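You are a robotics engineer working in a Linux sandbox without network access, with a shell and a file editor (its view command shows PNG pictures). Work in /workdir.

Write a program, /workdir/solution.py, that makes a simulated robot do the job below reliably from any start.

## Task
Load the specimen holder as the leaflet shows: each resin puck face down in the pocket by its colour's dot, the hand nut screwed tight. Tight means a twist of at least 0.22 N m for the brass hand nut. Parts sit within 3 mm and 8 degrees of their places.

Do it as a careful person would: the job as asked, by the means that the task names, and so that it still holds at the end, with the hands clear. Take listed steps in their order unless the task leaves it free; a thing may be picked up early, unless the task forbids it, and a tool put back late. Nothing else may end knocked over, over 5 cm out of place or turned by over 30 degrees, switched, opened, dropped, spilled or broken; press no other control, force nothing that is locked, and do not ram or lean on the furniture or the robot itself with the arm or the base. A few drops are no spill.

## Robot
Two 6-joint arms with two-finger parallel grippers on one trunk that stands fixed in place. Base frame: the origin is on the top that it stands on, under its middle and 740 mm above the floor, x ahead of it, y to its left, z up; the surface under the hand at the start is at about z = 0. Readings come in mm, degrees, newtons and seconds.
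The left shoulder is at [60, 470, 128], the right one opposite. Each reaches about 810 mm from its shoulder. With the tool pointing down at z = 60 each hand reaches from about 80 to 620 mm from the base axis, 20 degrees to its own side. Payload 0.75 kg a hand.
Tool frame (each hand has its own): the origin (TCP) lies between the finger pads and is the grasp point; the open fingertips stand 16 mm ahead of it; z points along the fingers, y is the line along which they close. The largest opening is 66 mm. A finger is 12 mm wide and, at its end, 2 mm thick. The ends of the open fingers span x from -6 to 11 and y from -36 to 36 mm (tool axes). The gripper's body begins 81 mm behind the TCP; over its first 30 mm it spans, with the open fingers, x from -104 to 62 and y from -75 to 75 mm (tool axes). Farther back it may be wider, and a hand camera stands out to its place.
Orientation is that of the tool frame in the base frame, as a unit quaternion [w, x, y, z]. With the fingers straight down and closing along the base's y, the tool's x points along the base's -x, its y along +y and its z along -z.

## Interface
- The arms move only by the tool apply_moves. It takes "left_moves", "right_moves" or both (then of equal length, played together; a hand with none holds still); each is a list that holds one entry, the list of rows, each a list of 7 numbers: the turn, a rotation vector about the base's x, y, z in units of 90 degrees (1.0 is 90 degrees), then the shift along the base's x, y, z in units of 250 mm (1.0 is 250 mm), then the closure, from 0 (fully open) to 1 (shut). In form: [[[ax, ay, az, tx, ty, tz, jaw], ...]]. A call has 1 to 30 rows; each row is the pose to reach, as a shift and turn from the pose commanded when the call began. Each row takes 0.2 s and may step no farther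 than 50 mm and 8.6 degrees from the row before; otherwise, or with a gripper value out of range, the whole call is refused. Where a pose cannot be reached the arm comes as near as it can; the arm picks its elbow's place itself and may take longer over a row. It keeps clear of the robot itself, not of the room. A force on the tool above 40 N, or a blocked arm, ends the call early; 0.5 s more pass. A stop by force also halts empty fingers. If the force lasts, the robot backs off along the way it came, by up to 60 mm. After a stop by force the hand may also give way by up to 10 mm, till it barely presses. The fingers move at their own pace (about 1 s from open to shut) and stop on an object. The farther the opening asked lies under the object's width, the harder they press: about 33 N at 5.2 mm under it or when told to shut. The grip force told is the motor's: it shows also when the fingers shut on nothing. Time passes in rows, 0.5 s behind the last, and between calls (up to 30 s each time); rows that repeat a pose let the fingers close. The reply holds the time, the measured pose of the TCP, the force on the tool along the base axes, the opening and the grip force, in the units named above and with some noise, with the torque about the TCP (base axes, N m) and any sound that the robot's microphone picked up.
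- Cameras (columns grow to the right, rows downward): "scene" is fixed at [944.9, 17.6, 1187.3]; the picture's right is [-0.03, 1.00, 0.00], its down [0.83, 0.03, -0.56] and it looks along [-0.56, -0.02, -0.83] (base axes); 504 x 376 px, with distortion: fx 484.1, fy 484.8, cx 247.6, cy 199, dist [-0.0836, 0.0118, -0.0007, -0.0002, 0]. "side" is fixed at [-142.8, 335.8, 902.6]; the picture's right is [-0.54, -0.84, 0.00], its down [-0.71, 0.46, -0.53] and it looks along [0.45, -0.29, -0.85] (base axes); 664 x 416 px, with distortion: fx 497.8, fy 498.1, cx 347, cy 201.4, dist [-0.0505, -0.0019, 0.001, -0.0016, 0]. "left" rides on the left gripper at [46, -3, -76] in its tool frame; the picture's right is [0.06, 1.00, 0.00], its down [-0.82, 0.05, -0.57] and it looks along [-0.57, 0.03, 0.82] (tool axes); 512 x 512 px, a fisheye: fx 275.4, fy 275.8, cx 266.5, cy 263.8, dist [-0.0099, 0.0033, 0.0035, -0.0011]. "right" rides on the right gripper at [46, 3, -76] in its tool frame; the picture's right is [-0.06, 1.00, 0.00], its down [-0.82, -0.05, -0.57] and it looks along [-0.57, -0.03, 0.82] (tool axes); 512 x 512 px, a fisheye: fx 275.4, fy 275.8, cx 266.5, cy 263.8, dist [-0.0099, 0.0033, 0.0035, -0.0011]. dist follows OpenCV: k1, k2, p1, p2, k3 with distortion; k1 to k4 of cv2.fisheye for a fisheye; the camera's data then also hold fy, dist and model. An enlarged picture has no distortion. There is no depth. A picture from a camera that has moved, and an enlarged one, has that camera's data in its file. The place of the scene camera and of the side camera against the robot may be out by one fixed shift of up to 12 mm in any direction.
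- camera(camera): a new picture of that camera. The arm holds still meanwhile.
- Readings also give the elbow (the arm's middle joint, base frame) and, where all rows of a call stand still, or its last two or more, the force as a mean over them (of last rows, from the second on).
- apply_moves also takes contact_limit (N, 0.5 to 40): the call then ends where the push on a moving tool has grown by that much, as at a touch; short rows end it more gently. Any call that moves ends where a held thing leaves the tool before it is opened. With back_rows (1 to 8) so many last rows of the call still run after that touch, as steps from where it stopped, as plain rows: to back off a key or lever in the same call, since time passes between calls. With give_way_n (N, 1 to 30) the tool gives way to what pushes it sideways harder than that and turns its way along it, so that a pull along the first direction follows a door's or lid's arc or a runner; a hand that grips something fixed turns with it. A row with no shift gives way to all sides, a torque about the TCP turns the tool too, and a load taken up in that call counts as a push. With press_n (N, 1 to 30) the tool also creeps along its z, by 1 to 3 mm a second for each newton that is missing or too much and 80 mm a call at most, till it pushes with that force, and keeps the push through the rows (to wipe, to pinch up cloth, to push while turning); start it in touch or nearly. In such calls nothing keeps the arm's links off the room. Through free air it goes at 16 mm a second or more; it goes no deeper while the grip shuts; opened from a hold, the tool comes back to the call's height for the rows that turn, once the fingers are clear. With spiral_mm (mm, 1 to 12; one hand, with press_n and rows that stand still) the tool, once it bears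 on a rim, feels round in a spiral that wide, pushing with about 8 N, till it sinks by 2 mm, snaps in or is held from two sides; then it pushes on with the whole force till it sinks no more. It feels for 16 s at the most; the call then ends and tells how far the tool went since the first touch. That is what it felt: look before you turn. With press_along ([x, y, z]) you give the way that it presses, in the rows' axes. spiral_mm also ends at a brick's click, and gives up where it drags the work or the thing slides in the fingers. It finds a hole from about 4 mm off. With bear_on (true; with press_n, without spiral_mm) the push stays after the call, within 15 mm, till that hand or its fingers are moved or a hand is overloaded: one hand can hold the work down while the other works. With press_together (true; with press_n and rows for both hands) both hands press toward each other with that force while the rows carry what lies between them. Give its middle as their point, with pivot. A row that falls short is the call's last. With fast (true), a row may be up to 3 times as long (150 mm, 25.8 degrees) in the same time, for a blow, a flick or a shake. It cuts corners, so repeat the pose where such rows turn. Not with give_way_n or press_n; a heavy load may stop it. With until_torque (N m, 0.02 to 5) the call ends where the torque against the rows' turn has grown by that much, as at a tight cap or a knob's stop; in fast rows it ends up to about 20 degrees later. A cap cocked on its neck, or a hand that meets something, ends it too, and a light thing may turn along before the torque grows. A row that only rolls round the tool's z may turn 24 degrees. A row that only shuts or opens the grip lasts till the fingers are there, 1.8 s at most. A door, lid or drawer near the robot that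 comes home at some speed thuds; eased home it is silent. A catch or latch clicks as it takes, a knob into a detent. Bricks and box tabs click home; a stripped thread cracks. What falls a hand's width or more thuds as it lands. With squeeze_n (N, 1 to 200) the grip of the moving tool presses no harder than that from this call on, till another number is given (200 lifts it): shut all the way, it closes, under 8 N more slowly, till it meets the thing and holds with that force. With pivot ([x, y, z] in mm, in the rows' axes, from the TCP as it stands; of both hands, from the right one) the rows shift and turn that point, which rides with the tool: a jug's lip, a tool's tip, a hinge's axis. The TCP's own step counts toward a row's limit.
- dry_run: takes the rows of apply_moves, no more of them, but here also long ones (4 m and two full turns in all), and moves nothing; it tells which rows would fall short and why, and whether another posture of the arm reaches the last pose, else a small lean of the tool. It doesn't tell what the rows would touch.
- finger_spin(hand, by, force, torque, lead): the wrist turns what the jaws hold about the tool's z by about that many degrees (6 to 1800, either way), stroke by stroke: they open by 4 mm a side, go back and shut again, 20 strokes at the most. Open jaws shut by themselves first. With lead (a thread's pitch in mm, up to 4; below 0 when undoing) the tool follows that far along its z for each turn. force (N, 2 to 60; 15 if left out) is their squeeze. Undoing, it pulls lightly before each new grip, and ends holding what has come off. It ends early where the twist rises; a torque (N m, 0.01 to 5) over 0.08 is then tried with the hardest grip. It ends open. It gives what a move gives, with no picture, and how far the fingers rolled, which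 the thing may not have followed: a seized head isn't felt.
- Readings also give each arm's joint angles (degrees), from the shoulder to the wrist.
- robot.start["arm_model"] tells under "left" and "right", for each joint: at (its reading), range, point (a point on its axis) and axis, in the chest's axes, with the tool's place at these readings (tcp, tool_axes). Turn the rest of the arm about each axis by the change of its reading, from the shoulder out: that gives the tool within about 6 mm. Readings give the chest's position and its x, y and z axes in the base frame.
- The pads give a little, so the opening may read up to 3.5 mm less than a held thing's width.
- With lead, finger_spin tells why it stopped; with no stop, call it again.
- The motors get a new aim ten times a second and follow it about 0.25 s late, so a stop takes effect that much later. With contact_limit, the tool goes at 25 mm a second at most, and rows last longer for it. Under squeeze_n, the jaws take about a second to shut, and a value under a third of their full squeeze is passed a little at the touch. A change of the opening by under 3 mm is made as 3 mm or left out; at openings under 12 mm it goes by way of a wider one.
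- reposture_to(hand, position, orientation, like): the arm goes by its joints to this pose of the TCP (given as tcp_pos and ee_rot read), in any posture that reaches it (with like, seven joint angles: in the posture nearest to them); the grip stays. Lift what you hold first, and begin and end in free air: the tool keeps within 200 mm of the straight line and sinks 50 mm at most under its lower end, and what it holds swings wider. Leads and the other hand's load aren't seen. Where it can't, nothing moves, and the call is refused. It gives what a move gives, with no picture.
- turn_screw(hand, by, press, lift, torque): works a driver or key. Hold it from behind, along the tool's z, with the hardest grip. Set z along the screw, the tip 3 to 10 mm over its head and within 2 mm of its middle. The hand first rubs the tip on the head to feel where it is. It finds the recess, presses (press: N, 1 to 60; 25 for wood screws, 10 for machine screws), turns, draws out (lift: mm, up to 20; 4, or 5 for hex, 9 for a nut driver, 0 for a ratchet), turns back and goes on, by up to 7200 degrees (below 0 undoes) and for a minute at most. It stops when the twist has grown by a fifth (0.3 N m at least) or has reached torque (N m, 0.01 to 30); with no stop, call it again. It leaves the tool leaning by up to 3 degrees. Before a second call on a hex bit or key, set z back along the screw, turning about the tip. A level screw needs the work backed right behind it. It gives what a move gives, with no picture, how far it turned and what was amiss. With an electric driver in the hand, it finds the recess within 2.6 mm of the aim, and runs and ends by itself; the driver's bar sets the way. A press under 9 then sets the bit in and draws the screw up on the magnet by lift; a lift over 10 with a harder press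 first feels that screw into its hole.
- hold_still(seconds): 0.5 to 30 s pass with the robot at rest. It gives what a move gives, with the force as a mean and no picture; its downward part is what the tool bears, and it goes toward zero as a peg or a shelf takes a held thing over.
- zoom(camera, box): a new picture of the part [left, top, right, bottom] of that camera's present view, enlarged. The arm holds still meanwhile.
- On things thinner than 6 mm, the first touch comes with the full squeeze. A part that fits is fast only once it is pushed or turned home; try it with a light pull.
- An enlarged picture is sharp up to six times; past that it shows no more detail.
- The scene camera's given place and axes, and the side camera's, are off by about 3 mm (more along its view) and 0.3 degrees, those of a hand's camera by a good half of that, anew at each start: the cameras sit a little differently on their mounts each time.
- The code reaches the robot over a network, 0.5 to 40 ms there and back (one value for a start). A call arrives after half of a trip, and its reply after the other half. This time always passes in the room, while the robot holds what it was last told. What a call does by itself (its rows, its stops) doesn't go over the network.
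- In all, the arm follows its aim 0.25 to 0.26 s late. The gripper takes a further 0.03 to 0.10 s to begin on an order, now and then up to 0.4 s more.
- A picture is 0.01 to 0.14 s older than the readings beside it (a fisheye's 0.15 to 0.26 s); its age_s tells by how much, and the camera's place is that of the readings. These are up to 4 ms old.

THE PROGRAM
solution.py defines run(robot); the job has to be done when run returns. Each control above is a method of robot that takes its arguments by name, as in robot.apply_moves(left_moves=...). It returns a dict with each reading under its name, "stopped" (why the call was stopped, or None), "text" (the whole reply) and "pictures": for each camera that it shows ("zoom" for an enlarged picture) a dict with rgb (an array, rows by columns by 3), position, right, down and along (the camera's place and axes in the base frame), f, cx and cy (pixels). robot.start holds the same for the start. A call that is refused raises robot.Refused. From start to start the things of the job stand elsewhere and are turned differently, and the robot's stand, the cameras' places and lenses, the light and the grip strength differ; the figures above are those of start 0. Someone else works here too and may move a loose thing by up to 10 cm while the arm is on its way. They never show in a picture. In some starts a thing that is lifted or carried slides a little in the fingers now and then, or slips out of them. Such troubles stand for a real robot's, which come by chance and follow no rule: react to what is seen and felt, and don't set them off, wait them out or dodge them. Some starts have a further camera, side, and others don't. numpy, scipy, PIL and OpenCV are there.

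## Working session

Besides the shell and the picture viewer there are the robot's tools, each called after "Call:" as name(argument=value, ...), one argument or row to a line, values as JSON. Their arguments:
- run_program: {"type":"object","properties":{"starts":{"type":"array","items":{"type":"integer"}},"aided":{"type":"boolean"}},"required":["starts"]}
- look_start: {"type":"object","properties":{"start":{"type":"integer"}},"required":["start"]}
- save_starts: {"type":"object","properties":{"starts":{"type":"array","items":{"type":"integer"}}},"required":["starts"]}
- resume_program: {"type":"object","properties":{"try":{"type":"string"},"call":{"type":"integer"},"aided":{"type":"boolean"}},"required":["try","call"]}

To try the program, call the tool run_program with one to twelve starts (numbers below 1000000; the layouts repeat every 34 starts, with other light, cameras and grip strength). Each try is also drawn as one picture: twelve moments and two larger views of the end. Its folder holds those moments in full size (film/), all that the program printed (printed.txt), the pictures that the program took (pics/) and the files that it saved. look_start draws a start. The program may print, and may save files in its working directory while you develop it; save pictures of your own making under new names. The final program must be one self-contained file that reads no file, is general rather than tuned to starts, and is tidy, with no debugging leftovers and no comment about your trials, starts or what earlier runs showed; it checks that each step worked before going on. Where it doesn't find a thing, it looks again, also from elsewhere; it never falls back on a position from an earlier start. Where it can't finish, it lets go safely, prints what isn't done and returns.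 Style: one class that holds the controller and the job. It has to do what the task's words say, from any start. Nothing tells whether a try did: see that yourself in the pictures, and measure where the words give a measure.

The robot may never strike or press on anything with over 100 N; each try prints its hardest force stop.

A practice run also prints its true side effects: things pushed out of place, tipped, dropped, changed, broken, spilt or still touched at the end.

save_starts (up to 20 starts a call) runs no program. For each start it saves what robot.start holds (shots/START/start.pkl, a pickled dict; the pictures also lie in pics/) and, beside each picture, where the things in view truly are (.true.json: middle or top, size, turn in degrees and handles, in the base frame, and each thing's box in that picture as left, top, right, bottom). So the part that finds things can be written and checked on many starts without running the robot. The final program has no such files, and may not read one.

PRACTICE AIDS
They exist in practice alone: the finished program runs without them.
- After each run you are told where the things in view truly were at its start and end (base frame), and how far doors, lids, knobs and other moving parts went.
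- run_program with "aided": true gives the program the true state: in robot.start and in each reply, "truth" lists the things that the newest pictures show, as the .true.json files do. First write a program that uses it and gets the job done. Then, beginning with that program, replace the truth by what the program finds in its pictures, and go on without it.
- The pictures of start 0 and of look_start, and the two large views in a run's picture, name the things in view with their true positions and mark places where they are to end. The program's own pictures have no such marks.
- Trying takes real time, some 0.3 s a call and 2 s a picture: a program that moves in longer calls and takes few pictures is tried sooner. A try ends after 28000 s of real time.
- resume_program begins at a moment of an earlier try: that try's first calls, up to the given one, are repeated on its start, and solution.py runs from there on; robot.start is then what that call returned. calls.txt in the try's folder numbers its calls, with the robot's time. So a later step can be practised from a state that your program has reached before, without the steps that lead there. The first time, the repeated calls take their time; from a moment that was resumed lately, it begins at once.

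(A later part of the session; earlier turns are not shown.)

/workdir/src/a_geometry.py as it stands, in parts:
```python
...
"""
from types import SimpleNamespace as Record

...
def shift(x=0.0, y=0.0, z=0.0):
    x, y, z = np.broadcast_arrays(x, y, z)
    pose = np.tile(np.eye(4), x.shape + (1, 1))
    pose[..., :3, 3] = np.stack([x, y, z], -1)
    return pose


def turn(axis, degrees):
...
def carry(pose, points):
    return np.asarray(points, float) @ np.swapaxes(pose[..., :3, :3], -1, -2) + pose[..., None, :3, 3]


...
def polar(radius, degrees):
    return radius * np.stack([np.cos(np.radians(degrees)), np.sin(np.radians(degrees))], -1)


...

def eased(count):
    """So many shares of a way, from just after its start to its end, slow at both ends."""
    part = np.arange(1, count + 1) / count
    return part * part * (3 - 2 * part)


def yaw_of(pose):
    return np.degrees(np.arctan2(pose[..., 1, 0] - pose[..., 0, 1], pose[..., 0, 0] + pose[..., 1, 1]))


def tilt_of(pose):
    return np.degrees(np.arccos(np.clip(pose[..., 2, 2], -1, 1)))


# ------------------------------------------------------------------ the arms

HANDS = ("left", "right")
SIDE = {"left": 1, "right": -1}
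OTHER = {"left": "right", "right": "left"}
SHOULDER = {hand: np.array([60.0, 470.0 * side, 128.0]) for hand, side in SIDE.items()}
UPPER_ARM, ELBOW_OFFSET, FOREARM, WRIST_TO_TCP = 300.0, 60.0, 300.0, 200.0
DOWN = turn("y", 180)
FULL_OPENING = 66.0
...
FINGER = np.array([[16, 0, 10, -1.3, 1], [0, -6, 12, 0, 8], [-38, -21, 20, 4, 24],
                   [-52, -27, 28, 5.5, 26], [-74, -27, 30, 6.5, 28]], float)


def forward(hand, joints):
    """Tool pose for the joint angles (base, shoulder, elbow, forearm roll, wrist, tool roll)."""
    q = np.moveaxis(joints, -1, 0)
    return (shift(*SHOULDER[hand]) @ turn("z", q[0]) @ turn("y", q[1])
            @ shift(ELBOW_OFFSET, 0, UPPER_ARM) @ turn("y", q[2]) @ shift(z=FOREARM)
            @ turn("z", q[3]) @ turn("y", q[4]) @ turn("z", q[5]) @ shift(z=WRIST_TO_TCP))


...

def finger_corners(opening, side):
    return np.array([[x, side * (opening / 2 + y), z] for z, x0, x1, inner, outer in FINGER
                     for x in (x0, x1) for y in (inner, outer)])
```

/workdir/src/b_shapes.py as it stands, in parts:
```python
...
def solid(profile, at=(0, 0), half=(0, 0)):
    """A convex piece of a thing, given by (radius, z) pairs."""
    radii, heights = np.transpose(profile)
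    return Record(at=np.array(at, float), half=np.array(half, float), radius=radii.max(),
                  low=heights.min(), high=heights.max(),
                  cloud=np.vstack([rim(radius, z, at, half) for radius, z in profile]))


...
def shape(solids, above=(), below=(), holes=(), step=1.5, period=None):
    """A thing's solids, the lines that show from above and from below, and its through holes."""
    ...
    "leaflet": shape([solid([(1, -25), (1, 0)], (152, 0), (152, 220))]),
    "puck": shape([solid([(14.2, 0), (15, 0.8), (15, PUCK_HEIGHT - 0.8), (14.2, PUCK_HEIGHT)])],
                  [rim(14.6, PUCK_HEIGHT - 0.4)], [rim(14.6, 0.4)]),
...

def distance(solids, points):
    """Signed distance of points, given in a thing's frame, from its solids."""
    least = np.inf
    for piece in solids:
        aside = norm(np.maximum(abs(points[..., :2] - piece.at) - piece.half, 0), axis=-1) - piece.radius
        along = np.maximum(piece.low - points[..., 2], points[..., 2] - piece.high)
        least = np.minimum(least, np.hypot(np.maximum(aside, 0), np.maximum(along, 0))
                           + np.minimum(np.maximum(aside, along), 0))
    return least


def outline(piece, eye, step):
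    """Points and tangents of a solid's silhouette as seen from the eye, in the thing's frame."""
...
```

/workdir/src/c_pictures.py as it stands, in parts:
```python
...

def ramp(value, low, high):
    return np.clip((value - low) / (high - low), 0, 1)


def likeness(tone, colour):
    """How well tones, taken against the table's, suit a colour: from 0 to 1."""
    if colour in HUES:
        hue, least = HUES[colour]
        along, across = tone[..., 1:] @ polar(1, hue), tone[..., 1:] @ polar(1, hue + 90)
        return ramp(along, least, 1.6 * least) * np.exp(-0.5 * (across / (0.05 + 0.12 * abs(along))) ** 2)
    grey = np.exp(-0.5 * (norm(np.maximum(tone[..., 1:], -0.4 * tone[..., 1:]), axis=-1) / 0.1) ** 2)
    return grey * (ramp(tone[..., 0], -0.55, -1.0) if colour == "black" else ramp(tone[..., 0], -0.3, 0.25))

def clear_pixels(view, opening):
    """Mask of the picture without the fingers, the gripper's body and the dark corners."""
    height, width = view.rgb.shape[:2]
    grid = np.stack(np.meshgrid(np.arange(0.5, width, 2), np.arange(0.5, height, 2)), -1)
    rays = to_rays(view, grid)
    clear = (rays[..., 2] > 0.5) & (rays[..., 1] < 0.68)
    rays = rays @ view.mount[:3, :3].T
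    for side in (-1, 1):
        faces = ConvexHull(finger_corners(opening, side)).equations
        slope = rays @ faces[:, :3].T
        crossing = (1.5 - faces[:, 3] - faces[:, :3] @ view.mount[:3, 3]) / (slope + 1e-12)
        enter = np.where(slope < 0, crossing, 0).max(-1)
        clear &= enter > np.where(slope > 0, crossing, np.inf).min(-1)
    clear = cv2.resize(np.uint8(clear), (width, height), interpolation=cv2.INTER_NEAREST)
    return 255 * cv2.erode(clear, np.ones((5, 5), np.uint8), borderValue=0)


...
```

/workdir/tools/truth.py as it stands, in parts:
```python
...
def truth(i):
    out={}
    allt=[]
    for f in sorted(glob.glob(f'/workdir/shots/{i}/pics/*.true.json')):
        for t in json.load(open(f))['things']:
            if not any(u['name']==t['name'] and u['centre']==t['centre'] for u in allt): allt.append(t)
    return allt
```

```bash
cd /workdir; cat src/e_gind.py src/f_motion.py; cat dev/wrap.py dev/off.py dev/t7.py dev/t10.py; cat solution.py
```

```text
    # -------------------------------------------------------------- finding things

    def resolve_turn(self, name, views):
        """Of the turns in which a large part looks nearly alike, take the one that fits best."""
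        thing = self.things[name]

        def agreement(pose):
            seen = [self.measure(name, thing.form, pose, view, 1.5) for view in self.facing(views, pose[:3, 3])]
            return sum((e.trust * (abs(e.offsets) < 1.8 * e.noise) - 0.5).sum() for e in seen if e)

        thing.pose = max(thing.pose @ turn("z", np.arange(0, 360, thing.form.period)), key=agreement)

    def facing(self, views, point):
        """The views that show a point from above."""
        return [view for view in views if self.plan_view(view, point[None], 0.45)[1][0]]

    def set_white(self, views):
        """Take the table's tone as each camera's white."""
        grid = level_grid(*BENCH, 0, 12)
        for hand, arm in self.arms.items():
            plans = [self.plan_view(view, grid) for view in views if view.hand == hand]
            tones = np.vstack([tone[shown] for tone, shown in plans])
            arm.white = arm.white + np.median(tones[tones[:, 0] >= np.median(tones[:, 0])], axis=0)

    def mean_over(self, views, points, value, steep=0.55):
        """A function of the points' tones, averaged over the views that show them."""
        total = count = 0
        for view in views:
            tone, shown = self.plan_view(view, points, steep)
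            total, count = total + value(tone) * shown, count + shown
        return np.float32(total / (count + 0.05))

    def find_boards(self, views):
        form = SHAPES["board"]
        for hand, side in SIDE.items():
            area = np.sort([[220, 100 * side], [440, 380 * side]], axis=0)
            own = [view for view in views if view.hand == hand]
            guess, = self.match_level(form, own, area, 0, np.arange(0, 180, 4))
            found = self.fit(None, form, guess, own, [5, 5, 0.01, 0.01, 0.01, 3], (5, 3, 2, 1.5))
            self.add(hand + " board", "board", found.pose)

    def find_leaflet(self, views):
        """The leaflet stands where its print comes out sharpest when all views are laid on it."""
        cell, best = 4, (0, None)
        grid = level_grid((15, -440), (135, 440), 0, cell)
        window = ramp(abs(np.arange(-220, 221, cell)), 220, 180)
        for x in range(450, 551, 10):
            for yaw in (-4, 0, 4):
                plane = shift(x) @ turn("z", yaw) @ turn("y", -60)
                mosaic = self.mean_over(views, carry(plane, grid), lambda tone: tone[..., 0], -1)
                sharp = np.convolve((np.diff(mosaic, axis=1) ** 2).sum(1), window, "same")
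                if sharp.max() > best[0]:
                    best = sharp.max(), plane @ shift(y=grid[np.argmax(sharp), 0, 1])
        self.add("leaflet", "leaflet", best[1])

    def read_dots(self, views):
        """Each colour's pocket, by the dots on the disc."""
        dots = carry(self.things["disc"].pose, np.column_stack([DOTS, np.full(len(DOTS), DISC_TOP)]))
        patches = dots[:, None] + rim(1.5, 0)[::8]
        suits = [self.mean_over(views, patches, lambda tone: likeness(tone, colour)).mean(1) for colour in COLOURS]
        return dict(zip(COLOURS, linear_sum_assignment(np.array(suits), maximize=True)[1]))

    def seeds(self, name, kind, colour, views, area):
        """Places in the area where the views agree on a blob of the colour, likeliest first."""
        cell, levels = 3, (6, 16, 26, 36)
        grid = np.array([level_grid(area[0] - 30, area[1] + 30, z, cell) for z in levels])
        blobs = np.array([blob_map(level, SHAPES[kind].solids[0].radius / cell)
                          for level in self.mean_over(views, grid, lambda tone: likeness(tone, colour))])
        blobs[((grid[..., :2] < area[0]) | (grid[..., :2] > area[1])).any(-1)] = 0
        likely = blobs > 0.03
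        blobs[likely] *= self.room(grid[likely], [name]) > 6
        best, level = blobs.max(0), blobs.argmax(0)
        best *= best == cv2.dilate(best, np.ones((5, 5), np.uint8))
        return [grid[level[at]][at] for at in peaks_of(best, 6, 14 / cell) if best[at] > max(0.03, 0.4 * best.max())]

    def room(self, points, but):
        """How far the points are from all known things but the named ones; below zero is inside."""
        flat = points.reshape(-1, 3)
        room = np.full(len(flat), 50.0)
        for name, thing in self.things.items():
            if name not in but:
                near = norm(flat - thing.pose[:3, 3], axis=1) < thing.form.reach + 50
                room[near] = np.minimum(room[near], distance(thing.form.solids, carry(inv(thing.pose), flat[near])))
        return room.reshape(points.shape[:-1])

    def postures(self, kind, colour, seed, views):
        """Poses of a small part near the seed that fill its colour's blob, a few for each slant."""
        form, cell, half = SHAPES[kind], 2.0, 20
        cube = np.stack(np.meshgrid(*[np.arange(-half, half + 1)] * 3, indexing="ij"), -1)
        filled = self.mean_over(views, seed + cell * cube, lambda tone: likeness(tone, colour), 0.45).ravel()
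        strides = np.array([(2 * half + 1) ** 2, 2 * half + 1, 1])
        moves = cube[half - 4:half + 5, half - 4:half + 5, half - 5:half + 6].reshape(-1, 3)
        inside, outside = lining(form, -2), lining(form, 3)
        poses = []
        for slant, span, count in POSTURES[kind]:
            turns = turn("z", np.arange(0, span, 15)) @ turn("y", slant) @ shift(*-form.middle)
            cells = [(np.rint(carry(turns, points) / cell).astype(int) + half) @ strides for points in (inside, outside)]
            score = np.subtract(*[filled[index[..., None] + moves @ strides].mean(1) for index in cells])
            score[carry(turns, form.cloud)[..., 2].min(1)[:, None] + seed[2] + cell * moves[:, 2] < -2] = -1
            for part in np.array_split(np.arange(len(turns)), count):
                which, move = np.unravel_index(np.argmax(score[part]), score[part].shape)
                poses.append(shift(*seed + cell * moves[move]) @ turns[part[which]])
        return poses

    def tones_on(self, name, kind, pose, points, views):
        """Tones of points on a thing's surface in each view, and which of them show there."""
        tones, shown = map(np.array, zip(*[self.plan_view(view, carry(pose, points), -1) for view in views]))
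        for row, view in zip(shown, views):
            eye = self.eye(view)[:3, 3]
            row &= ~behind(SHAPES[kind].solids, points, carry(inv(pose), [eye])[0], -0.7)
            row &= ~self.hidden(carry(pose, points), eye, name)
        return tones, shown

    def face_evidence(self, name, pose, views):
        """Above zero where a puck's lower end shows the metal spot, or its upper end shows none."""
        evidence = 0.0
        for z, sense in ((0, 1), (PUCK_HEIGHT, -1)):
            points = np.vstack([rim(3, z)[::4], rim(11, z)[::4]])
            for view, tones, shown in zip(views, *self.tones_on(name, "puck", pose, points, views)):
                facing = -sense * unit(carry(inv(pose), [self.eye(view)[:3, 3]])[0] - [0, 0, z])[2]
                spot, ring = (tone[ok] for tone, ok in zip(np.split(tones, 2), np.split(shown, 2)))
                if facing > 0.25 and min(len(spot), len(ring)) > 4:
                    contrast = norm(np.median(spot, axis=0) - np.median(ring, axis=0))
                    evidence += sense * facing ** 2 * (2 * ramp(contrast, 0.04, 0.14) - 1)
        return evidence

    def merit(self, name, kind, colour, found, views):
        """How well a fitted small part agrees with the edges and colours seen and with the other things."""
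        core = carry(found.pose, lining(SHAPES[kind], -3))
        tint = self.mean_over(views, core, lambda tone: likeness(tone, colour), 0.45).mean()
        overlap = np.mean((self.room(core, [name]) < -1) | (core[:, 2] < -1))
        if kind == "pin":
            tones, shown = self.tones_on(name, kind, found.pose, rim(3.9, 3.5)[::3], views)
            overlap += 0.3 * likeness(tones[shown], colour).sum() / (shown.sum() + 3)
        return found.quality * ramp(tint, 0.1, 0.55) - overlap

    def examine(self, name, kind, colour, seed, views):
        """The best fit of a small part near the seed, with its merit."""
        form, views = SHAPES[kind], self.facing(views, seed)
        if len(views) < 2:
            return Record(merit=0.0)
        fits = [Record(pose=pose) for pose in self.postures(kind, colour, seed, views)]
        if kind != "puck":
            fits += [Record(pose=flipped(form, fit.pose)) for fit in fits]
        for keep, spread, reaches in ((3, 4, (4, 3, 2)), (1, 2, (2.5, 2, 1.5, 1))):
            fits = [self.fit(name, form, fit.pose, views, spread * np.array([1, 1, 1, 5, 5, 0.01]), reaches, 0.6)
                    for fit in fits]
            for fit in fits:
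                fit.merit = self.merit(name, kind, colour, fit, views)
            fits = sorted(fits, key=lambda fit: -fit.merit)[:keep]
        if kind == "puck" and self.face_evidence(name, fits[0].pose, views) < 0:
            fits[0].pose = flipped(form, fits[0].pose)
        return fits[0]

    # -------------------------------------------------------------- moving

    def call(self, control, **arguments):
        reply = getattr(self.robot, control)(**arguments)
        if "left_tcp_pos" in reply:
            self.reading = reply
        return reply

    def resync(self, hand):
        """Command the pose that the hand has, so that its command is known."""
        joints = self.joints(hand)
        command = forward(hand, joints - friction_lag(joints).mean(0))
        x, y, z, w = Rotation.from_matrix(command[:3, :3]).as_quat().tolist()
        self.call("reposture_to", hand=hand, position=command[:3, 3].tolist(), orientation=[w, x, y, z],
                  like=list(self.reading[hand + "_joint angles"]))
        self.arms[hand].command = command

    def rows(self, hand, poses):
        arm = self.arms[hand]
        turns = Rotation.from_matrix(poses[:, :3, :3] @ arm.command[:3, :3].T).as_rotvec(degrees=True)
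        shifts = poses[:, :3, 3] - arm.command[:3, 3]
        return {hand + "_moves": [np.column_stack([turns / 90, shifts / 250,
                                                   np.full(len(poses), arm.closure)]).tolist()]}

    def send(self, hand, commands, **limits):
        """Play joint commands. A move that is stopped or falls short raises Setback."""
        arm = self.arms[hand]
        commands = np.vstack([inverse(hand, arm.command), commands])
        while True:
            poses = forward(hand, commands)
            steps = to_twist(inv(poses[:-1]) @ poses[1:])
            long = np.flatnonzero((norm(steps[:, :3], axis=1) > 48) | (norm(steps[:, 3:], axis=1) > 8.3))
            if not len(long):
                break
            commands = np.insert(commands, long + 1, (commands[long] + commands[long + 1]) / 2, axis=0)
        for batch in np.array_split(poses[1:], (len(poses) + 28) // 30):
            reply = self.call("apply_moves", **self.rows(hand, batch), **limits)
            arm.command = batch[-1]
            trouble = reply["stopped"] or next((key for key in reply if "out of reach" in key), None)
            if trouble:
                self.resync(hand)
                raise Setback(f"the {hand} hand stopped: {trouble}")

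    def follow(self, hand, path, learn=False):
        """Lead the joints along a path, commanding ahead of each by what its friction holds back."""
        arm = self.arms[hand]
        start = self.joints(hand)
        path = np.vstack([path, path[-1]])
        sense = np.clip(np.diff(np.vstack([start, path]), axis=0) / 0.02, -1, 1)
        sense[-1] = np.clip((path[-1] - np.vstack([start, path])[max(len(path) - 5, 0)]) / 0.04, -1, 1)
        path, sense = np.vstack([path, path[-1], path[-1]]), np.vstack([sense, sense[-1], np.zeros(6)])
        rising, falling = np.moveaxis(friction_lag(path) + arm.lag, 1, 0)
        self.send(hand, path - rising * (1 + sense) / 2 - falling * (1 - sense) / 2)
        if learn:
            miss = np.clip(self.joints(hand) - path[-1], -0.4, 0.4)
            arm.lag = np.clip(arm.lag + 0.6 * miss * [sense[-2] > -0.99, sense[-2] < 0.99], -0.8, 0.8)

    def line(self, hand, start, end, pace=12.0):
        """Joint path of a straight move that eases in and out, at about pace mm a row."""
        twist = to_twist(inv(start) @ end)
        count = int(max(norm(twist[:3]), 4 * norm(twist[3:])) / pace + 1.7)
        return self.joints_for(hand, np.array([start @ from_twist(twist * part) for part in eased(count)]))

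    def glide(self, hand, target, pace=12.0, learn=True):
        self.follow(hand, self.line(hand, self.tool(hand), target, pace), learn)

    def settle(self, hand, target, tolerance=0.35):
        """Correct in free air till the tool is at the target."""
        for _ in range(6):
            miss = to_twist(inv(target) @ self.tool(hand))
            if norm(miss[:3]) < tolerance and norm(miss[3:]) < 1.5 * tolerance:
                return
            self.glide(hand, target)

    def set_fingers(self, hand, opening, squeeze=200):
        """Open the fingers to so many mm, or with 0 shut them; gives the opening reached."""
        arm = self.arms[hand]
        arm.closure = float(np.clip(1 - opening / FULL_OPENING, 0, 1))
        self.send(hand, [inverse(hand, arm.command)] * 3, squeeze_n=squeeze)
        return self.reading[hand + "_opening"]

    def picture(self, hand, centre=None, radius=None):
        """A whole picture of the hand's camera, or an enlarged one of a ball in the room."""
        if centre is None:
            return self.make_view(hand, self.call("camera", camera=hand)["pictures"][hand])
        lens, size = self.arms[hand].lens, self.arms[hand].size
        seen = carry(inv(self.tool(hand) @ self.camera_seat(hand)), [centre])[0]
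        half = np.clip(lens.focal[0] * radius / norm(seen), size / 12, size / 2 - 1)
        middle = np.clip(to_pixels(lens, seen), half, size - half)
        box = [int(value) for value in np.r_[middle - half, middle + half]]
        return self.make_view(hand, self.call("zoom", camera=hand, box=box)["pictures"]["zoom"])
import os; os.environ['OMP_NUM_THREADS']='1'; os.environ['OPENBLAS_NUM_THREADS']='1'
import sys,pickle,time,traceback; sys.path[:0]=['/workdir/dev','/workdir/tools']
from prog import *
cv2.setNumThreads(1)
np.set_printoptions(precision=2,suppress=True,linewidth=170)
START=int(os.getcwd().split('start')[-1].split('_')[0]) if 'start' in os.getcwd() else 0
class Logged(Loader):
    def __init__(s,robot):
        s.logf=open('log.stream','wb'); pickle.dump(('start',{},robot.start),s.logf); s.n=0; s.txt=open('dbg.txt','w',buffering=1); super().__init__(robot)
    def call(s,c,**kw):
        r=super().call(c,**kw); s.n+=1; pickle.dump((c,kw,r),s.logf); s.logf.flush(); return r
    def say(s,*a): print('[%d t%.0f cpu%.0f]'%(s.n,s.reading['time'],time.process_time()),*a,file=s.txt)
import os; os.environ['OMP_NUM_THREADS']='1'; os.environ['OPENBLAS_NUM_THREADS']='1'
import sys,pickle,time; sys.path[:0]=['/workdir/dev','/workdir/tools']
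import build
from prog import *
from mont import mont
from truth import truth
cv2.setNumThreads(1)
np.set_printoptions(precision=2,suppress=True,linewidth=170)
def readlog(run):
    if os.path.exists(f'/workdir/runs/{run}/log.pkl'): return pickle.load(open(f'/workdir/runs/{run}/log.pkl','rb'))
    f=open(f'/workdir/runs/{run}/log.stream','rb'); L=[]
    while True:
        try: L.append(pickle.load(f))
        except Exception: return L
def load(run,cls=Loader):
    L=readlog(run); J=cls(Record(start=L[0][2])); V=[]
    for n,kw,r in L[1:]:
        if 'left_tcp_pos' in r: J.reading=r
        if n in('camera','zoom') and kw['camera'] in HANDS: V.append(J.make_view(kw['camera'],list(r['pictures'].values())[0]))
    return J,V
def overlay(J,v,scale=1,names=None,extra=()):
    im=cv2.resize(v.rgb[...,::-1],None,fx=scale,fy=scale,interpolation=cv2.INTER_CUBIC)
    for c in cv2.findContours(v.clear,cv2.RETR_LIST,cv2.CHAIN_APPROX_SIMPLE)[0]: cv2.polylines(im,[(c*scale).astype(int)],True,(0,120,0))
    for n,f,p in [(n,t.form,t.pose) for n,t in J.things.items() if names is None or n in names]+list(extra):
        m=J.measure(n,f,p,v,1)
        if m:
            for u in (m.pixels+.5)*scale-.5: im[int(round(u[1])),int(round(u[0]))]=(255,0,255)
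    return im
def cached(run,cls=Loader):
    things,arms,reading,V=pickle.load(open(f'/workdir/v/{run}.pkl','rb'))
    J=cls.__new__(cls); J.things,J.arms,J.reading=things,arms,reading
    for t in J.things.values(): t.form=SHAPES[t.kind]
    return J,V
RUNS=[f'010_start{i}' for i in (1,4,5,6,9,10,11,19,22,29,31)]
def true_small(J,run):
    T=truth(int(run.split('start')[1])%34); D={t['name']:t for t in T}
    off=np.mean([J.things[n].pose[:2,3]-D[k]['centre'][:2] for n,k in (('base','levelling plate'),('disc','silver pocket disc'),('plate','blue pressure plate'))],0)
    out=[]
    for t in T:
        k=t['name'].split()[0] if 'puck' in t['name'] else 'pin' if 'pin' in t['name'] else 'nut' if 'nut' in t['name'] else None
        if k: out.append((k,np.array(t['centre'],float)+[*off,0],t.get('tilt',0)))
    return out
from off import *
NAMES={'base':'levelling plate','disc':'silver pocket disc','plate':'blue pressure plate'}
def prep(run):
    J,V=load(run); V=[v for v in V if v.focal[0]<700]; S=[]
    for v in V:
        new=[s for n in LARGE for s in [J.sight(n,v,True)] if s]; S+=new
        if new: J.calibrate(S)
    T={t['name']:t for t in truth(int(run.split('start')[1])%34)}
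    for n in LARGE:
        th=J.things[n]; yaws=np.arange(0,360,th.form.period); sc=[]
        for y in yaws:
            ms=[J.measure(n,th.form,th.pose@turn('z',y),v,1.5) for v in V if unit(J.eye(v)[:3,3]-th.pose[:3,3])[2]>.5]
            sc.append(sum((m.trust*(abs(m.offsets)<1.8*m.noise)-.5).sum() for m in ms if m))
        sc=np.array(sc); th.pose=th.pose@turn('z',yaws[sc.argmax()])
        print(run,n,sc-sc.max(),'%.0f'%wrap(yaw_of(th.pose)-T[NAMES[n]]['yaw']))
    S=[s for v in V for n in LARGE for s in [J.sight(n,v,False)] if s]; J.calibrate(S)
    J.robot=None; J.reading={k:v for k,v in J.reading.items() if k!='pictures'}
    pickle.dump((J.things,J.arms,J.reading,V),open(f'/workdir/v/{run}.pkl','wb'))
for r in sys.argv[1:]: prep(r)
from off import *
ims=[]
for run in sys.argv[2:]:
    J,V=cached(run); t0=time.time()
    for a in J.arms.values(): a.white=np.zeros(3,np.float32)
    J.set_white(V); J.find_boards(V); t1=time.time(); J.find_leaflet(V); t2=time.time(); dots=J.read_dots(V)
    T={t['name']:t for t in truth(int(run[9:]))}
    print(run,'t %.1f %.1f'%(t1-t0,t2-t1),[int(v) for v in dots.values()],'leaf',J.things['leaflet'].pose[:2,3]-T['specimen holder leaflet']['centre'][:2]+[102,0],'boards',*[np.r_[J.things[h+' board'].pose[:2,3]-T[k+' specimen holder board']['centre'][:2],wrap(yaw_of(J.things[h+' board'].pose)-T[k+' specimen holder board']['yaw'],180)] for h,k in(('left','grey'),('right','beige'))])
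    TS=true_small(J,run)
    for name in list(COLOURS)+['nut','pin1','pin2','pin3']:
        kind='puck' if name in COLOURS else name[:3]; colour=name if kind=='puck' else 'brass'; t0=time.time()
        S=J.seeds(name,kind,colour,V,BENCH); t1=time.time(); F=[J.examine(name,kind,colour,s,V) for s in S]
        b=max(F,key=lambda f:f.merit); J.add(name,kind,b.pose); c=carry(b.pose,[[0,0,{'puck':12,'pin':20,'nut':8}[kind]]])[0]
        k,tc,tt=min([t for t in TS if t[0]==name.rstrip('123')],key=lambda t:norm(t[1]-c))
        print('  %-6s'%name,c-tc,'tilt %.0f/%d'%(tilt_of(b.pose),tt),'q',np.array([f.merit for f in F]),'t %.1f %.1f'%(t1-t0,time.time()-t1),'face %.1f'%J.face_evidence(name,b.pose,V) if kind=='puck' else '')
    pickle.dump((J.things,J.arms,J.reading,V),open(f'/workdir/v/{run}_all.pkl','wb'))
import sys; sys.path[:0]=['/workdir/dev']
from wrap import *
def swing(J,h,T):
    a,b=J.joints(h),J.joints_for(h,T); P=forward(h,a+(b-a)*np.linspace(0,1,9)[:,None]); st=to_twist(inv(P[:-1])@P[1:])
    n=int(max(norm(st[:,:3],axis=1).sum()/30,norm(st[:,3:],axis=1).sum()/5.5))+2
    J.follow(h,a+(b-a)*eased(n)[:,None])
def run(robot):
    J=Logged(robot); rng=np.random.default_rng(START)
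    for h in HANDS: J.resync(h); swing(J,h,REST[h])
    h='left'; out=[]
    for p in ((300,-30,110),(300,100,110)):
        T=shift(*p)@turn('z',-60)@DOWN; swing(J,h,shift(z=20)@T)
        def go(zs):
            J.send(h,inverse(h,shift(z=np.array(zs,float))@T)); return J.read_pose(h)[:3,3]-p-[0,0,zs[-1]]
        for mode in ('step1','step2','slow','fast'):
            for rep in range(3):
                go([10,20,25]); 
                if mode=='step1': e=[go([z]) for z in np.arange(14,-0.1,-1)]
                if mode=='step2': e=[go([z+1.5,z+1,z+.5,z]) for z in np.arange(14,-0.1,-2)]
                if mode=='slow': e=[go(np.linspace(24,4,21)),go(np.linspace(3.5,0,8))]
                if mode=='fast': e=[go(25-21*eased(6)),go([2,0])]
                out.append((p,mode,np.array(e)))
    pickle.dump(out,open('out.pkl','wb'))
```

View /workdir/start0/pics/000_scene.png

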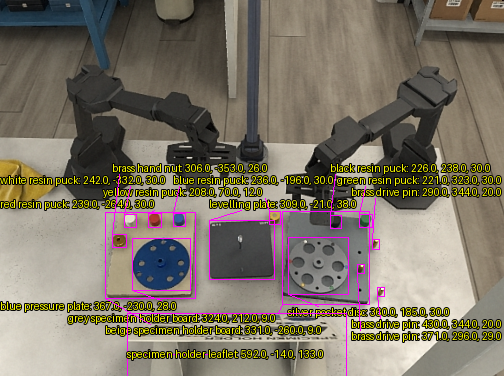

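```bash
cd /workdir; ls runs | tail -30; cat tools/truth.py tools/mont.py tools/plot.py; python3 -c "
import sys; sys.path[:0]=['tools']
from truth import truth
for t in truth(0): print(t)
"; cat runs/010_start1/calls.txt | head -50
```

```text
007_start2
007_start32
007_start33
007_start6
008_start0
008_start2
008_start21
008_start24
008_start29
008_start32
008_start7
009_start33
009_start7
009_start8
010_start1
010_start10
010_start11
010_start19
010_start22
010_start29
010_start31
010_start33
010_start4
010_start5
010_start6
010_start9
011_start33
011_start6
012_start33
012_start9
import json,glob
def truth(i):
    out={}
    allt=[]
    for f in sorted(glob.glob(f'/workdir/shots/{i}/pics/*.true.json')):
        for t in json.load(open(f))['things']:
            if not any(u['name']==t['name'] and u['centre']==t['centre'] for u in allt): allt.append(t)
    return allt
import sys, cv2, numpy as np
def mont(files, out, cols=3, scale=1.0, labels=None):
    ims=[cv2.imread(f) if isinstance(f,str) else f for f in files]
    ims=[cv2.resize(i,None,fx=scale,fy=scale,interpolation=cv2.INTER_CUBIC if scale>1 else cv2.INTER_AREA) for i in ims]
    h=max(i.shape[0] for i in ims); w=max(i.shape[1] for i in ims)
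    rows=(len(ims)+cols-1)//cols
    M=np.zeros((rows*h,cols*w,3),np.uint8)
    for k,i in enumerate(ims):
        r,c=divmod(k,cols); M[r*h:r*h+i.shape[0],c*w:c*w+i.shape[1]]=i
        t=labels[k] if labels else (files[k].split('/')[-1] if isinstance(files[k],str) else str(k))
        cv2.putText(M,t,(c*w+3,r*h+14),0,0.5,(0,255,255),1)
    cv2.imwrite(out,M)
if __name__=='__main__':
    mont(sys.argv[4:],sys.argv[1],int(sys.argv[2]),float(sys.argv[3]))
import numpy as np, cv2
def scatter(sets,title='',w=420,h=330,lim=None):
    im=np.full((h,w,3),255,np.uint8); X=np.concatenate([np.asarray(s[0],float) for s in sets]); Y=np.concatenate([np.asarray(s[1],float) for s in sets])
    x0,x1,y0,y1=lim or (X.min(),X.max()+1e-9,Y.min(),Y.max()+1e-9)
    f=lambda x,y:(int(35+(x-x0)/(x1-x0)*(w-45)),int(h-20-(y-y0)/(y1-y0)*(h-40)))
    def ticks(a,b):
        s=10**np.floor(np.log10((b-a)/3)); s*= 5 if (b-a)/s>20 else 2 if (b-a)/s>9 else 1
        return np.arange(np.ceil(a/s),b/s)*s
    for t in ticks(x0,x1): cv2.line(im,f(t,y0),f(t,y1),(225,225,225) if abs(t)>1e-9 else (130,130,130)); cv2.putText(im,'%g'%round(t,4),(f(t,y0)[0]-10,h-5),0,.35,(0,0,0))
    for t in ticks(y0,y1): cv2.line(im,f(x0,t),f(x1,t),(225,225,225) if abs(t)>1e-9 else (130,130,130)); cv2.putText(im,'%g'%round(t,4),(1,f(x0,t)[1]+3),0,.35,(0,0,0))
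    cols=[(200,0,0),(0,0,220),(0,150,0),(0,140,220),(180,0,180),(120,120,0)]
    for s,c in zip(sets,cols*9):
        pts=[f(x,y) for x,y in zip(s[0],s[1])]
        for p in pts: cv2.circle(im,p,2,c,-1)
        if len(s)>2: cv2.polylines(im,[np.array(pts)],False,c)
    cv2.putText(im,title,(40,14),0,.45,(0,0,0)); return im
{'name': 'levelling plate', 'centre': [309.0, -21.0, 38.0], 'size': [170.0, 170.0, 75.0], 'yaw': -85.0, 'tilt': 0, 'foot_top_z': [0.0, 75.0], 'box': [31, 58, 207, 228]}
{'name': 'silver pocket disc', 'centre': [360.0, 185.0, 30.0], 'size': [160.0, 160.0, 23.0], 'yaw': -95.0, 'tilt': 0, 'foot_top_z': [18.0, 41.0], 'box': [217, 114, 371, 255]}
{'name': 'brass drive pin', 'centre': [430.0, 344.0, 20.0], 'size': [12.0, 12.0, 40.0], 'yaw': 151.0, 'tilt': 0, 'foot_top_z': [0.0, 40.0]}
{'name': 'brass drive pin', 'centre': [371.0, 296.0, 29.0], 'size': [12.0, 12.0, 40.0], 'yaw': -95.0, 'tilt': 0, 'foot_top_z': [9.0, 49.0], 'box': [382, 197, 400, 216]}
{'name': 'brass drive pin', 'centre': [290.0, 344.0, 20.0], 'size': [12.0, 12.0, 40.0], 'yaw': -115.0, 'tilt': 0, 'foot_top_z': [0.0, 40.0], 'box': [423, 132, 448, 150]}
{'name': 'red resin puck', 'centre': [239.0, -264.0, 30.0], 'size': [30.0, 30.0, 24.0], 'yaw': -87.0, 'tilt': 0, 'foot_top_z': [18.0, 42.0], 'box': [-33, 122, -4, 159]}
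{'name': 'yellow resin puck', 'centre': [208.0, 70.0, 12.0], 'size': [30.0, 30.0, 24.0], 'yaw': 106.0, 'tilt': 180, 'foot_top_z': [0.0, 24.0], 'box': [160, 34, 202, 71]}
{'name': 'green resin puck', 'centre': [221.0, 323.0, 30.0], 'size': [30.0, 30.0, 24.0], 'yaw': -81.0, 'tilt': 0, 'foot_top_z': [18.0, 42.0], 'box': [407, 56, 455, 100]}
{'name': 'blue resin puck', 'centre': [236.0, -196.0, 30.0], 'size': [30.0, 30.0, 24.0], 'yaw': -87.0, 'tilt': 0, 'foot_top_z': [18.0, 42.0], 'box': [-14, 107, 22, 147]}
{'name': 'black resin puck', 'centre': [226.0, 238.0, 30.0], 'size': [30.0, 30.0, 24.0], 'yaw': -151.0, 'tilt': 0, 'foot_top_z': [18.0, 42.0], 'box': [334, 48, 378, 86]}
{'name': 'white resin puck', 'centre': [242.0, -332.0, 30.0], 'size': [30.0, 30.0, 24.0], 'yaw': -87.0, 'tilt': 0, 'foot_top_z': [18.0, 42.0], 'box': [-34, 143, -25, 162]}
{'name': 'blue pressure plate', 'centre': [367.0, -230.0, 28.0], 'size': [152.0, 152.0, 20.0], 'yaw': -87.0, 'tilt': 0, 'foot_top_z': [18.0, 38.0], 'box': [-17, 150, 61, 256]}
{'name': 'brass hand nut', 'centre': [306.0, -353.0, 26.0], 'size': [36.0, 36.0, 16.0], 'yaw': -76.0, 'tilt': 0, 'foot_top_z': [18.0, 34.0], 'box': [-41, 175, -21, 205]}
{'name': 'grey specimen holder board', 'centre': [324.0, 212.0, 9.0], 'size': [220.0, 250.0, 18.0], 'yaw': -95.0, 'tilt': 0, 'foot_top_z': [0.0, 18.0], 'box': [209, 31, 452, 261]}
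{'name': 'beige specimen holder board', 'centre': [331.0, -260.0, 9.0], 'size': [220.0, 250.0, 18.0], 'yaw': -87.0, 'tilt': 0, 'foot_top_z': [0.0, 18.0], 'box': [-45, 63, 103, 254]}
{'name': 'specimen holder leaflet', 'centre': [592.0, -14.0, 133.0], 'size': [420.0, 193.0, 265.0], 'yaw': -88.0, 'tilt': 0, 'foot_top_z': [0.0, 265.0], 'box': [34, 273, 311, 498]}
1 0.8 s reposture_to
2 3.7 s apply_moves
3 4.5 s reposture_to
4 9.0 s apply_moves
5 12.0 s apply_moves
6 12.0 s camera
7 15.5 s apply_moves
8 15.5 s camera
9 20.0 s apply_moves
10 20.0 s camera
11 22.7 s apply_moves
12 22.7 s camera
13 27.1 s apply_moves
14 27.2 s camera
15 29.9 s apply_moves
16 29.9 s camera
17 33.6 s apply_moves
18 33.6 s camera
19 38.9 s apply_moves
20 38.9 s camera
21 41.4 s apply_moves
22 44.3 s apply_moves
23 44.3 s camera
24 47.8 s apply_moves
25 47.8 s camera
26 52.3 s apply_moves
27 52.3 s camera
28 55.0 s apply_moves
29 55.0 s camera
30 59.5 s apply_moves
31 59.5 s camera
32 62.1 s apply_moves
33 62.2 s camera
34 65.8 s apply_moves
35 65.9 s camera
36 71.1 s apply_moves
37 71.2 s camera
38 73.6 s apply_moves
```

```bash
cd /workdir; cp -r src v/src_ctx3; git init -q . 2>/dev/null; printf 'runs\nshots\nv\npics\nstart0\n__pycache__\n' > .gitignore; git add -A >/dev/null 2>&1; git -c user.name=a -c user.email=a@b commit -qm ctx3 2>&1 | tail -1
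python3 - <<'E'
import re
def sub(f,a,b,n=1):
    s=open(f).read(); assert a in s,(f,a); open(f,'w').write(s.replace(a,b,n))
f='src/a_geometry.py'
sub(f,'''def eased(count):
    """So many shares of a way, from just after its start to its end, slow at both ends."""
    part = np.arange(1, count + 1) / count
    return part * part * (3 - 2 * part)
''','''def ramp(value, low, high):
    return np.clip((value - low) / (high - low), 0, 1)


def shares(count):
    """So many shares of a way, from just after its start to its end."""
    return np.arange(1, count + 1) / count


def eased(share):
    return share * share * (3 - 2 * share)
''')
sub(f,'''def tilt_of(pose):
    return np.degrees(np.arccos(np.clip(pose[..., 2, 2], -1, 1)))
''','''def tilt_of(pose):
    return np.degrees(np.arccos(np.clip(pose[..., 2, 2], -1, 1)))


def levelled(pose, z):
    return shift(*pose[:2, 3], z) @ turn("z", yaw_of(pose))


def spun_like(pose, other):
    """The pose, turned about its own z to be as like the other as it can."""
    return pose @ turn("z", yaw_of(inv(pose) @ other))
''')
sub(f,'''def finger_corners(opening, side):
    return np.array([[x, side * (opening / 2 + y), z] for z, x0, x1, inner, outer in FINGER
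                     for x in (x0, x1) for y in (inner, outer)])
''','''def strain(hand, joints, keep_out):
    """The cost of a posture: it grows toward the arm's limits and is infinite beyond them."""
    base, shoulder, elbow, forearm, wrist, roll = np.moveaxis(joints, -1, 0)
    nearness = np.stack([ramp(elbow, 62, 31), ramp(elbow, 140, 160), ramp(shoulder, 55, 66), ramp(wrist, 35, 15),
                         ramp(wrist, 108, 122), ramp(abs(forearm), 70, 140), ramp(abs(roll), 140, 168)])
    heading = polar(1, base)
    length = norm(carry(forward(hand, joints), [[0, 0, -WRIST_TO_TCP]])[..., 0, :2] - SHOULDER[hand][:2], axis=-1)
    allowed = nearness.max(0) < 1
    for point in keep_out - SHOULDER[hand][:2]:
        allowed &= norm(heading * np.clip(heading @ point, 0, length)[..., None] - point, axis=-1) > 178
    return np.where(allowed, 5 * (nearness ** 3).sum(0) + abs(roll) / 200, np.inf)


def finger_points(opening, side, heights=FINGER[:, 0]):
    sections = np.transpose([np.interp(np.negative(heights), -FINGER[:, 0], column) for column in FINGER.T])
    return np.array([[x, side * (opening / 2 + y), z] for z, x0, x1, inner, outer in sections
                     for x in (x0, (x0 + x1) / 2, x1) for y in (inner, outer)])


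@lru_cache
def hand_points(opening):
    """Points all over a gripper, in the tool frame."""
    heights = (16, 12, 7, 2, -4, -12, -21, -31, -42, -54, -66)
    boxes = [np.stack(np.meshgrid(*[np.linspace(low, high, int((high - low) / 26) + 2) for low, high in box]), -1)
             for box in HAND_BOXES]
    return np.vstack([finger_points(opening, side, heights) for side in (-1, 1)]
                     + [box.reshape(-1, 3) for box in boxes])
''')
sub(f,'''[-52, -27, 28, 5.5, 26], [-74, -27, 30, 6.5, 28]], float)
''','''[-52, -27, 28, 5.5, 26], [-74, -27, 30, 6.5, 28]], float)

# The gripper's rail, its wrist and the two camera housings, as ranges of x, y and z.
HAND_BOXES = np.array([[[-20, 30], [-76, 76], [-99, -74]], [[-38, 36], [-36, 36], [-230, -100]],
                       [[-113, -62], [-25, 25], [-137, -96]], [[43, 63], [-10, 10], [-96, -76]]], float)
''')
sub(f,'from types import','from functools import lru_cache\nfrom itertools import product\nfrom types import')
f='src/c_pictures.py'
sub(f,'''def ramp(value, low, high):
    return np.clip((value - low) / (high - low), 0, 1)


''','')
sub(f,'finger_corners(opening, side)','finger_points(opening, side)')
f='src/b_shapes.py'
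sub(f,'''    "puck": shape(''','''    "trunk": shape([solid([(50, 0), (50, 1000)])]
                   + [solid([(105, 0), (105, 220)], shoulder[:2]) for shoulder in SHOULDER.values()]),
    "hand": shape([solid([(1, z[0]), (1, z[1])], (x.mean(), 0), (np.ptp(x) / 2, y[1])) for x, y, z in HAND_BOXES]
                  + [solid([(8, -74), (8, 10)], (3, 0), (4, 18))]),
    "puck": shape(''')
sub(f,'''def distance(solids, points):
    """Signed distance of points, given in a thing's frame, from its solids."""
    least = np.inf
    for piece in solids:''','''def resting(form, slant):
    """The pose in which a small part, slanted so, touches the ground under the origin."""
    pose = turn("y", -slant) @ shift(*-form.middle)
    return shift(z=-carry(pose, form.cloud)[:, 2].min()) @ pose


def distance(form, points):
    """Signed distance of points, given in a thing's frame, from the thing."""
    least = np.inf
    for piece in form.solids:''')
sub(f,'''                           + np.minimum(np.maximum(aside, along), 0))
    return least''','''                           + np.minimum(np.maximum(aside, along), 0))
    for bore in form.bores:
        least = np.maximum(least, np.minimum(bore.radius - norm(points[..., :2] - bore.at, axis=-1), 0)
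                           - 99 * (norm(points[..., :2] - bore.at, axis=-1) > bore.radius))
    return least''')
E
grep -n "bore in form.bores" -A3 src/b_shapes.py | head
```

```text
bash: line 86: git: command not found
109:    for bore in form.bores:
110-        least = np.maximum(least, np.minimum(bore.radius - norm(points[..., :2] - bore.at, axis=-1), 0)
111-                           - 99 * (norm(points[..., :2] - bore.at, axis=-1) > bore.radius))
112-    return least
--
145:    for bore in form.bores:
146-        rays = eye - bore.edges[:, :3]
147-        mouth = bore.edges[:, :3] + rays * bore.depth / np.maximum(rays[:, 2:], 1)
148-        found.append(bore.edges[(norm(mouth[:, :2] - bore.at, axis=1) < bore.radius - 1)
```

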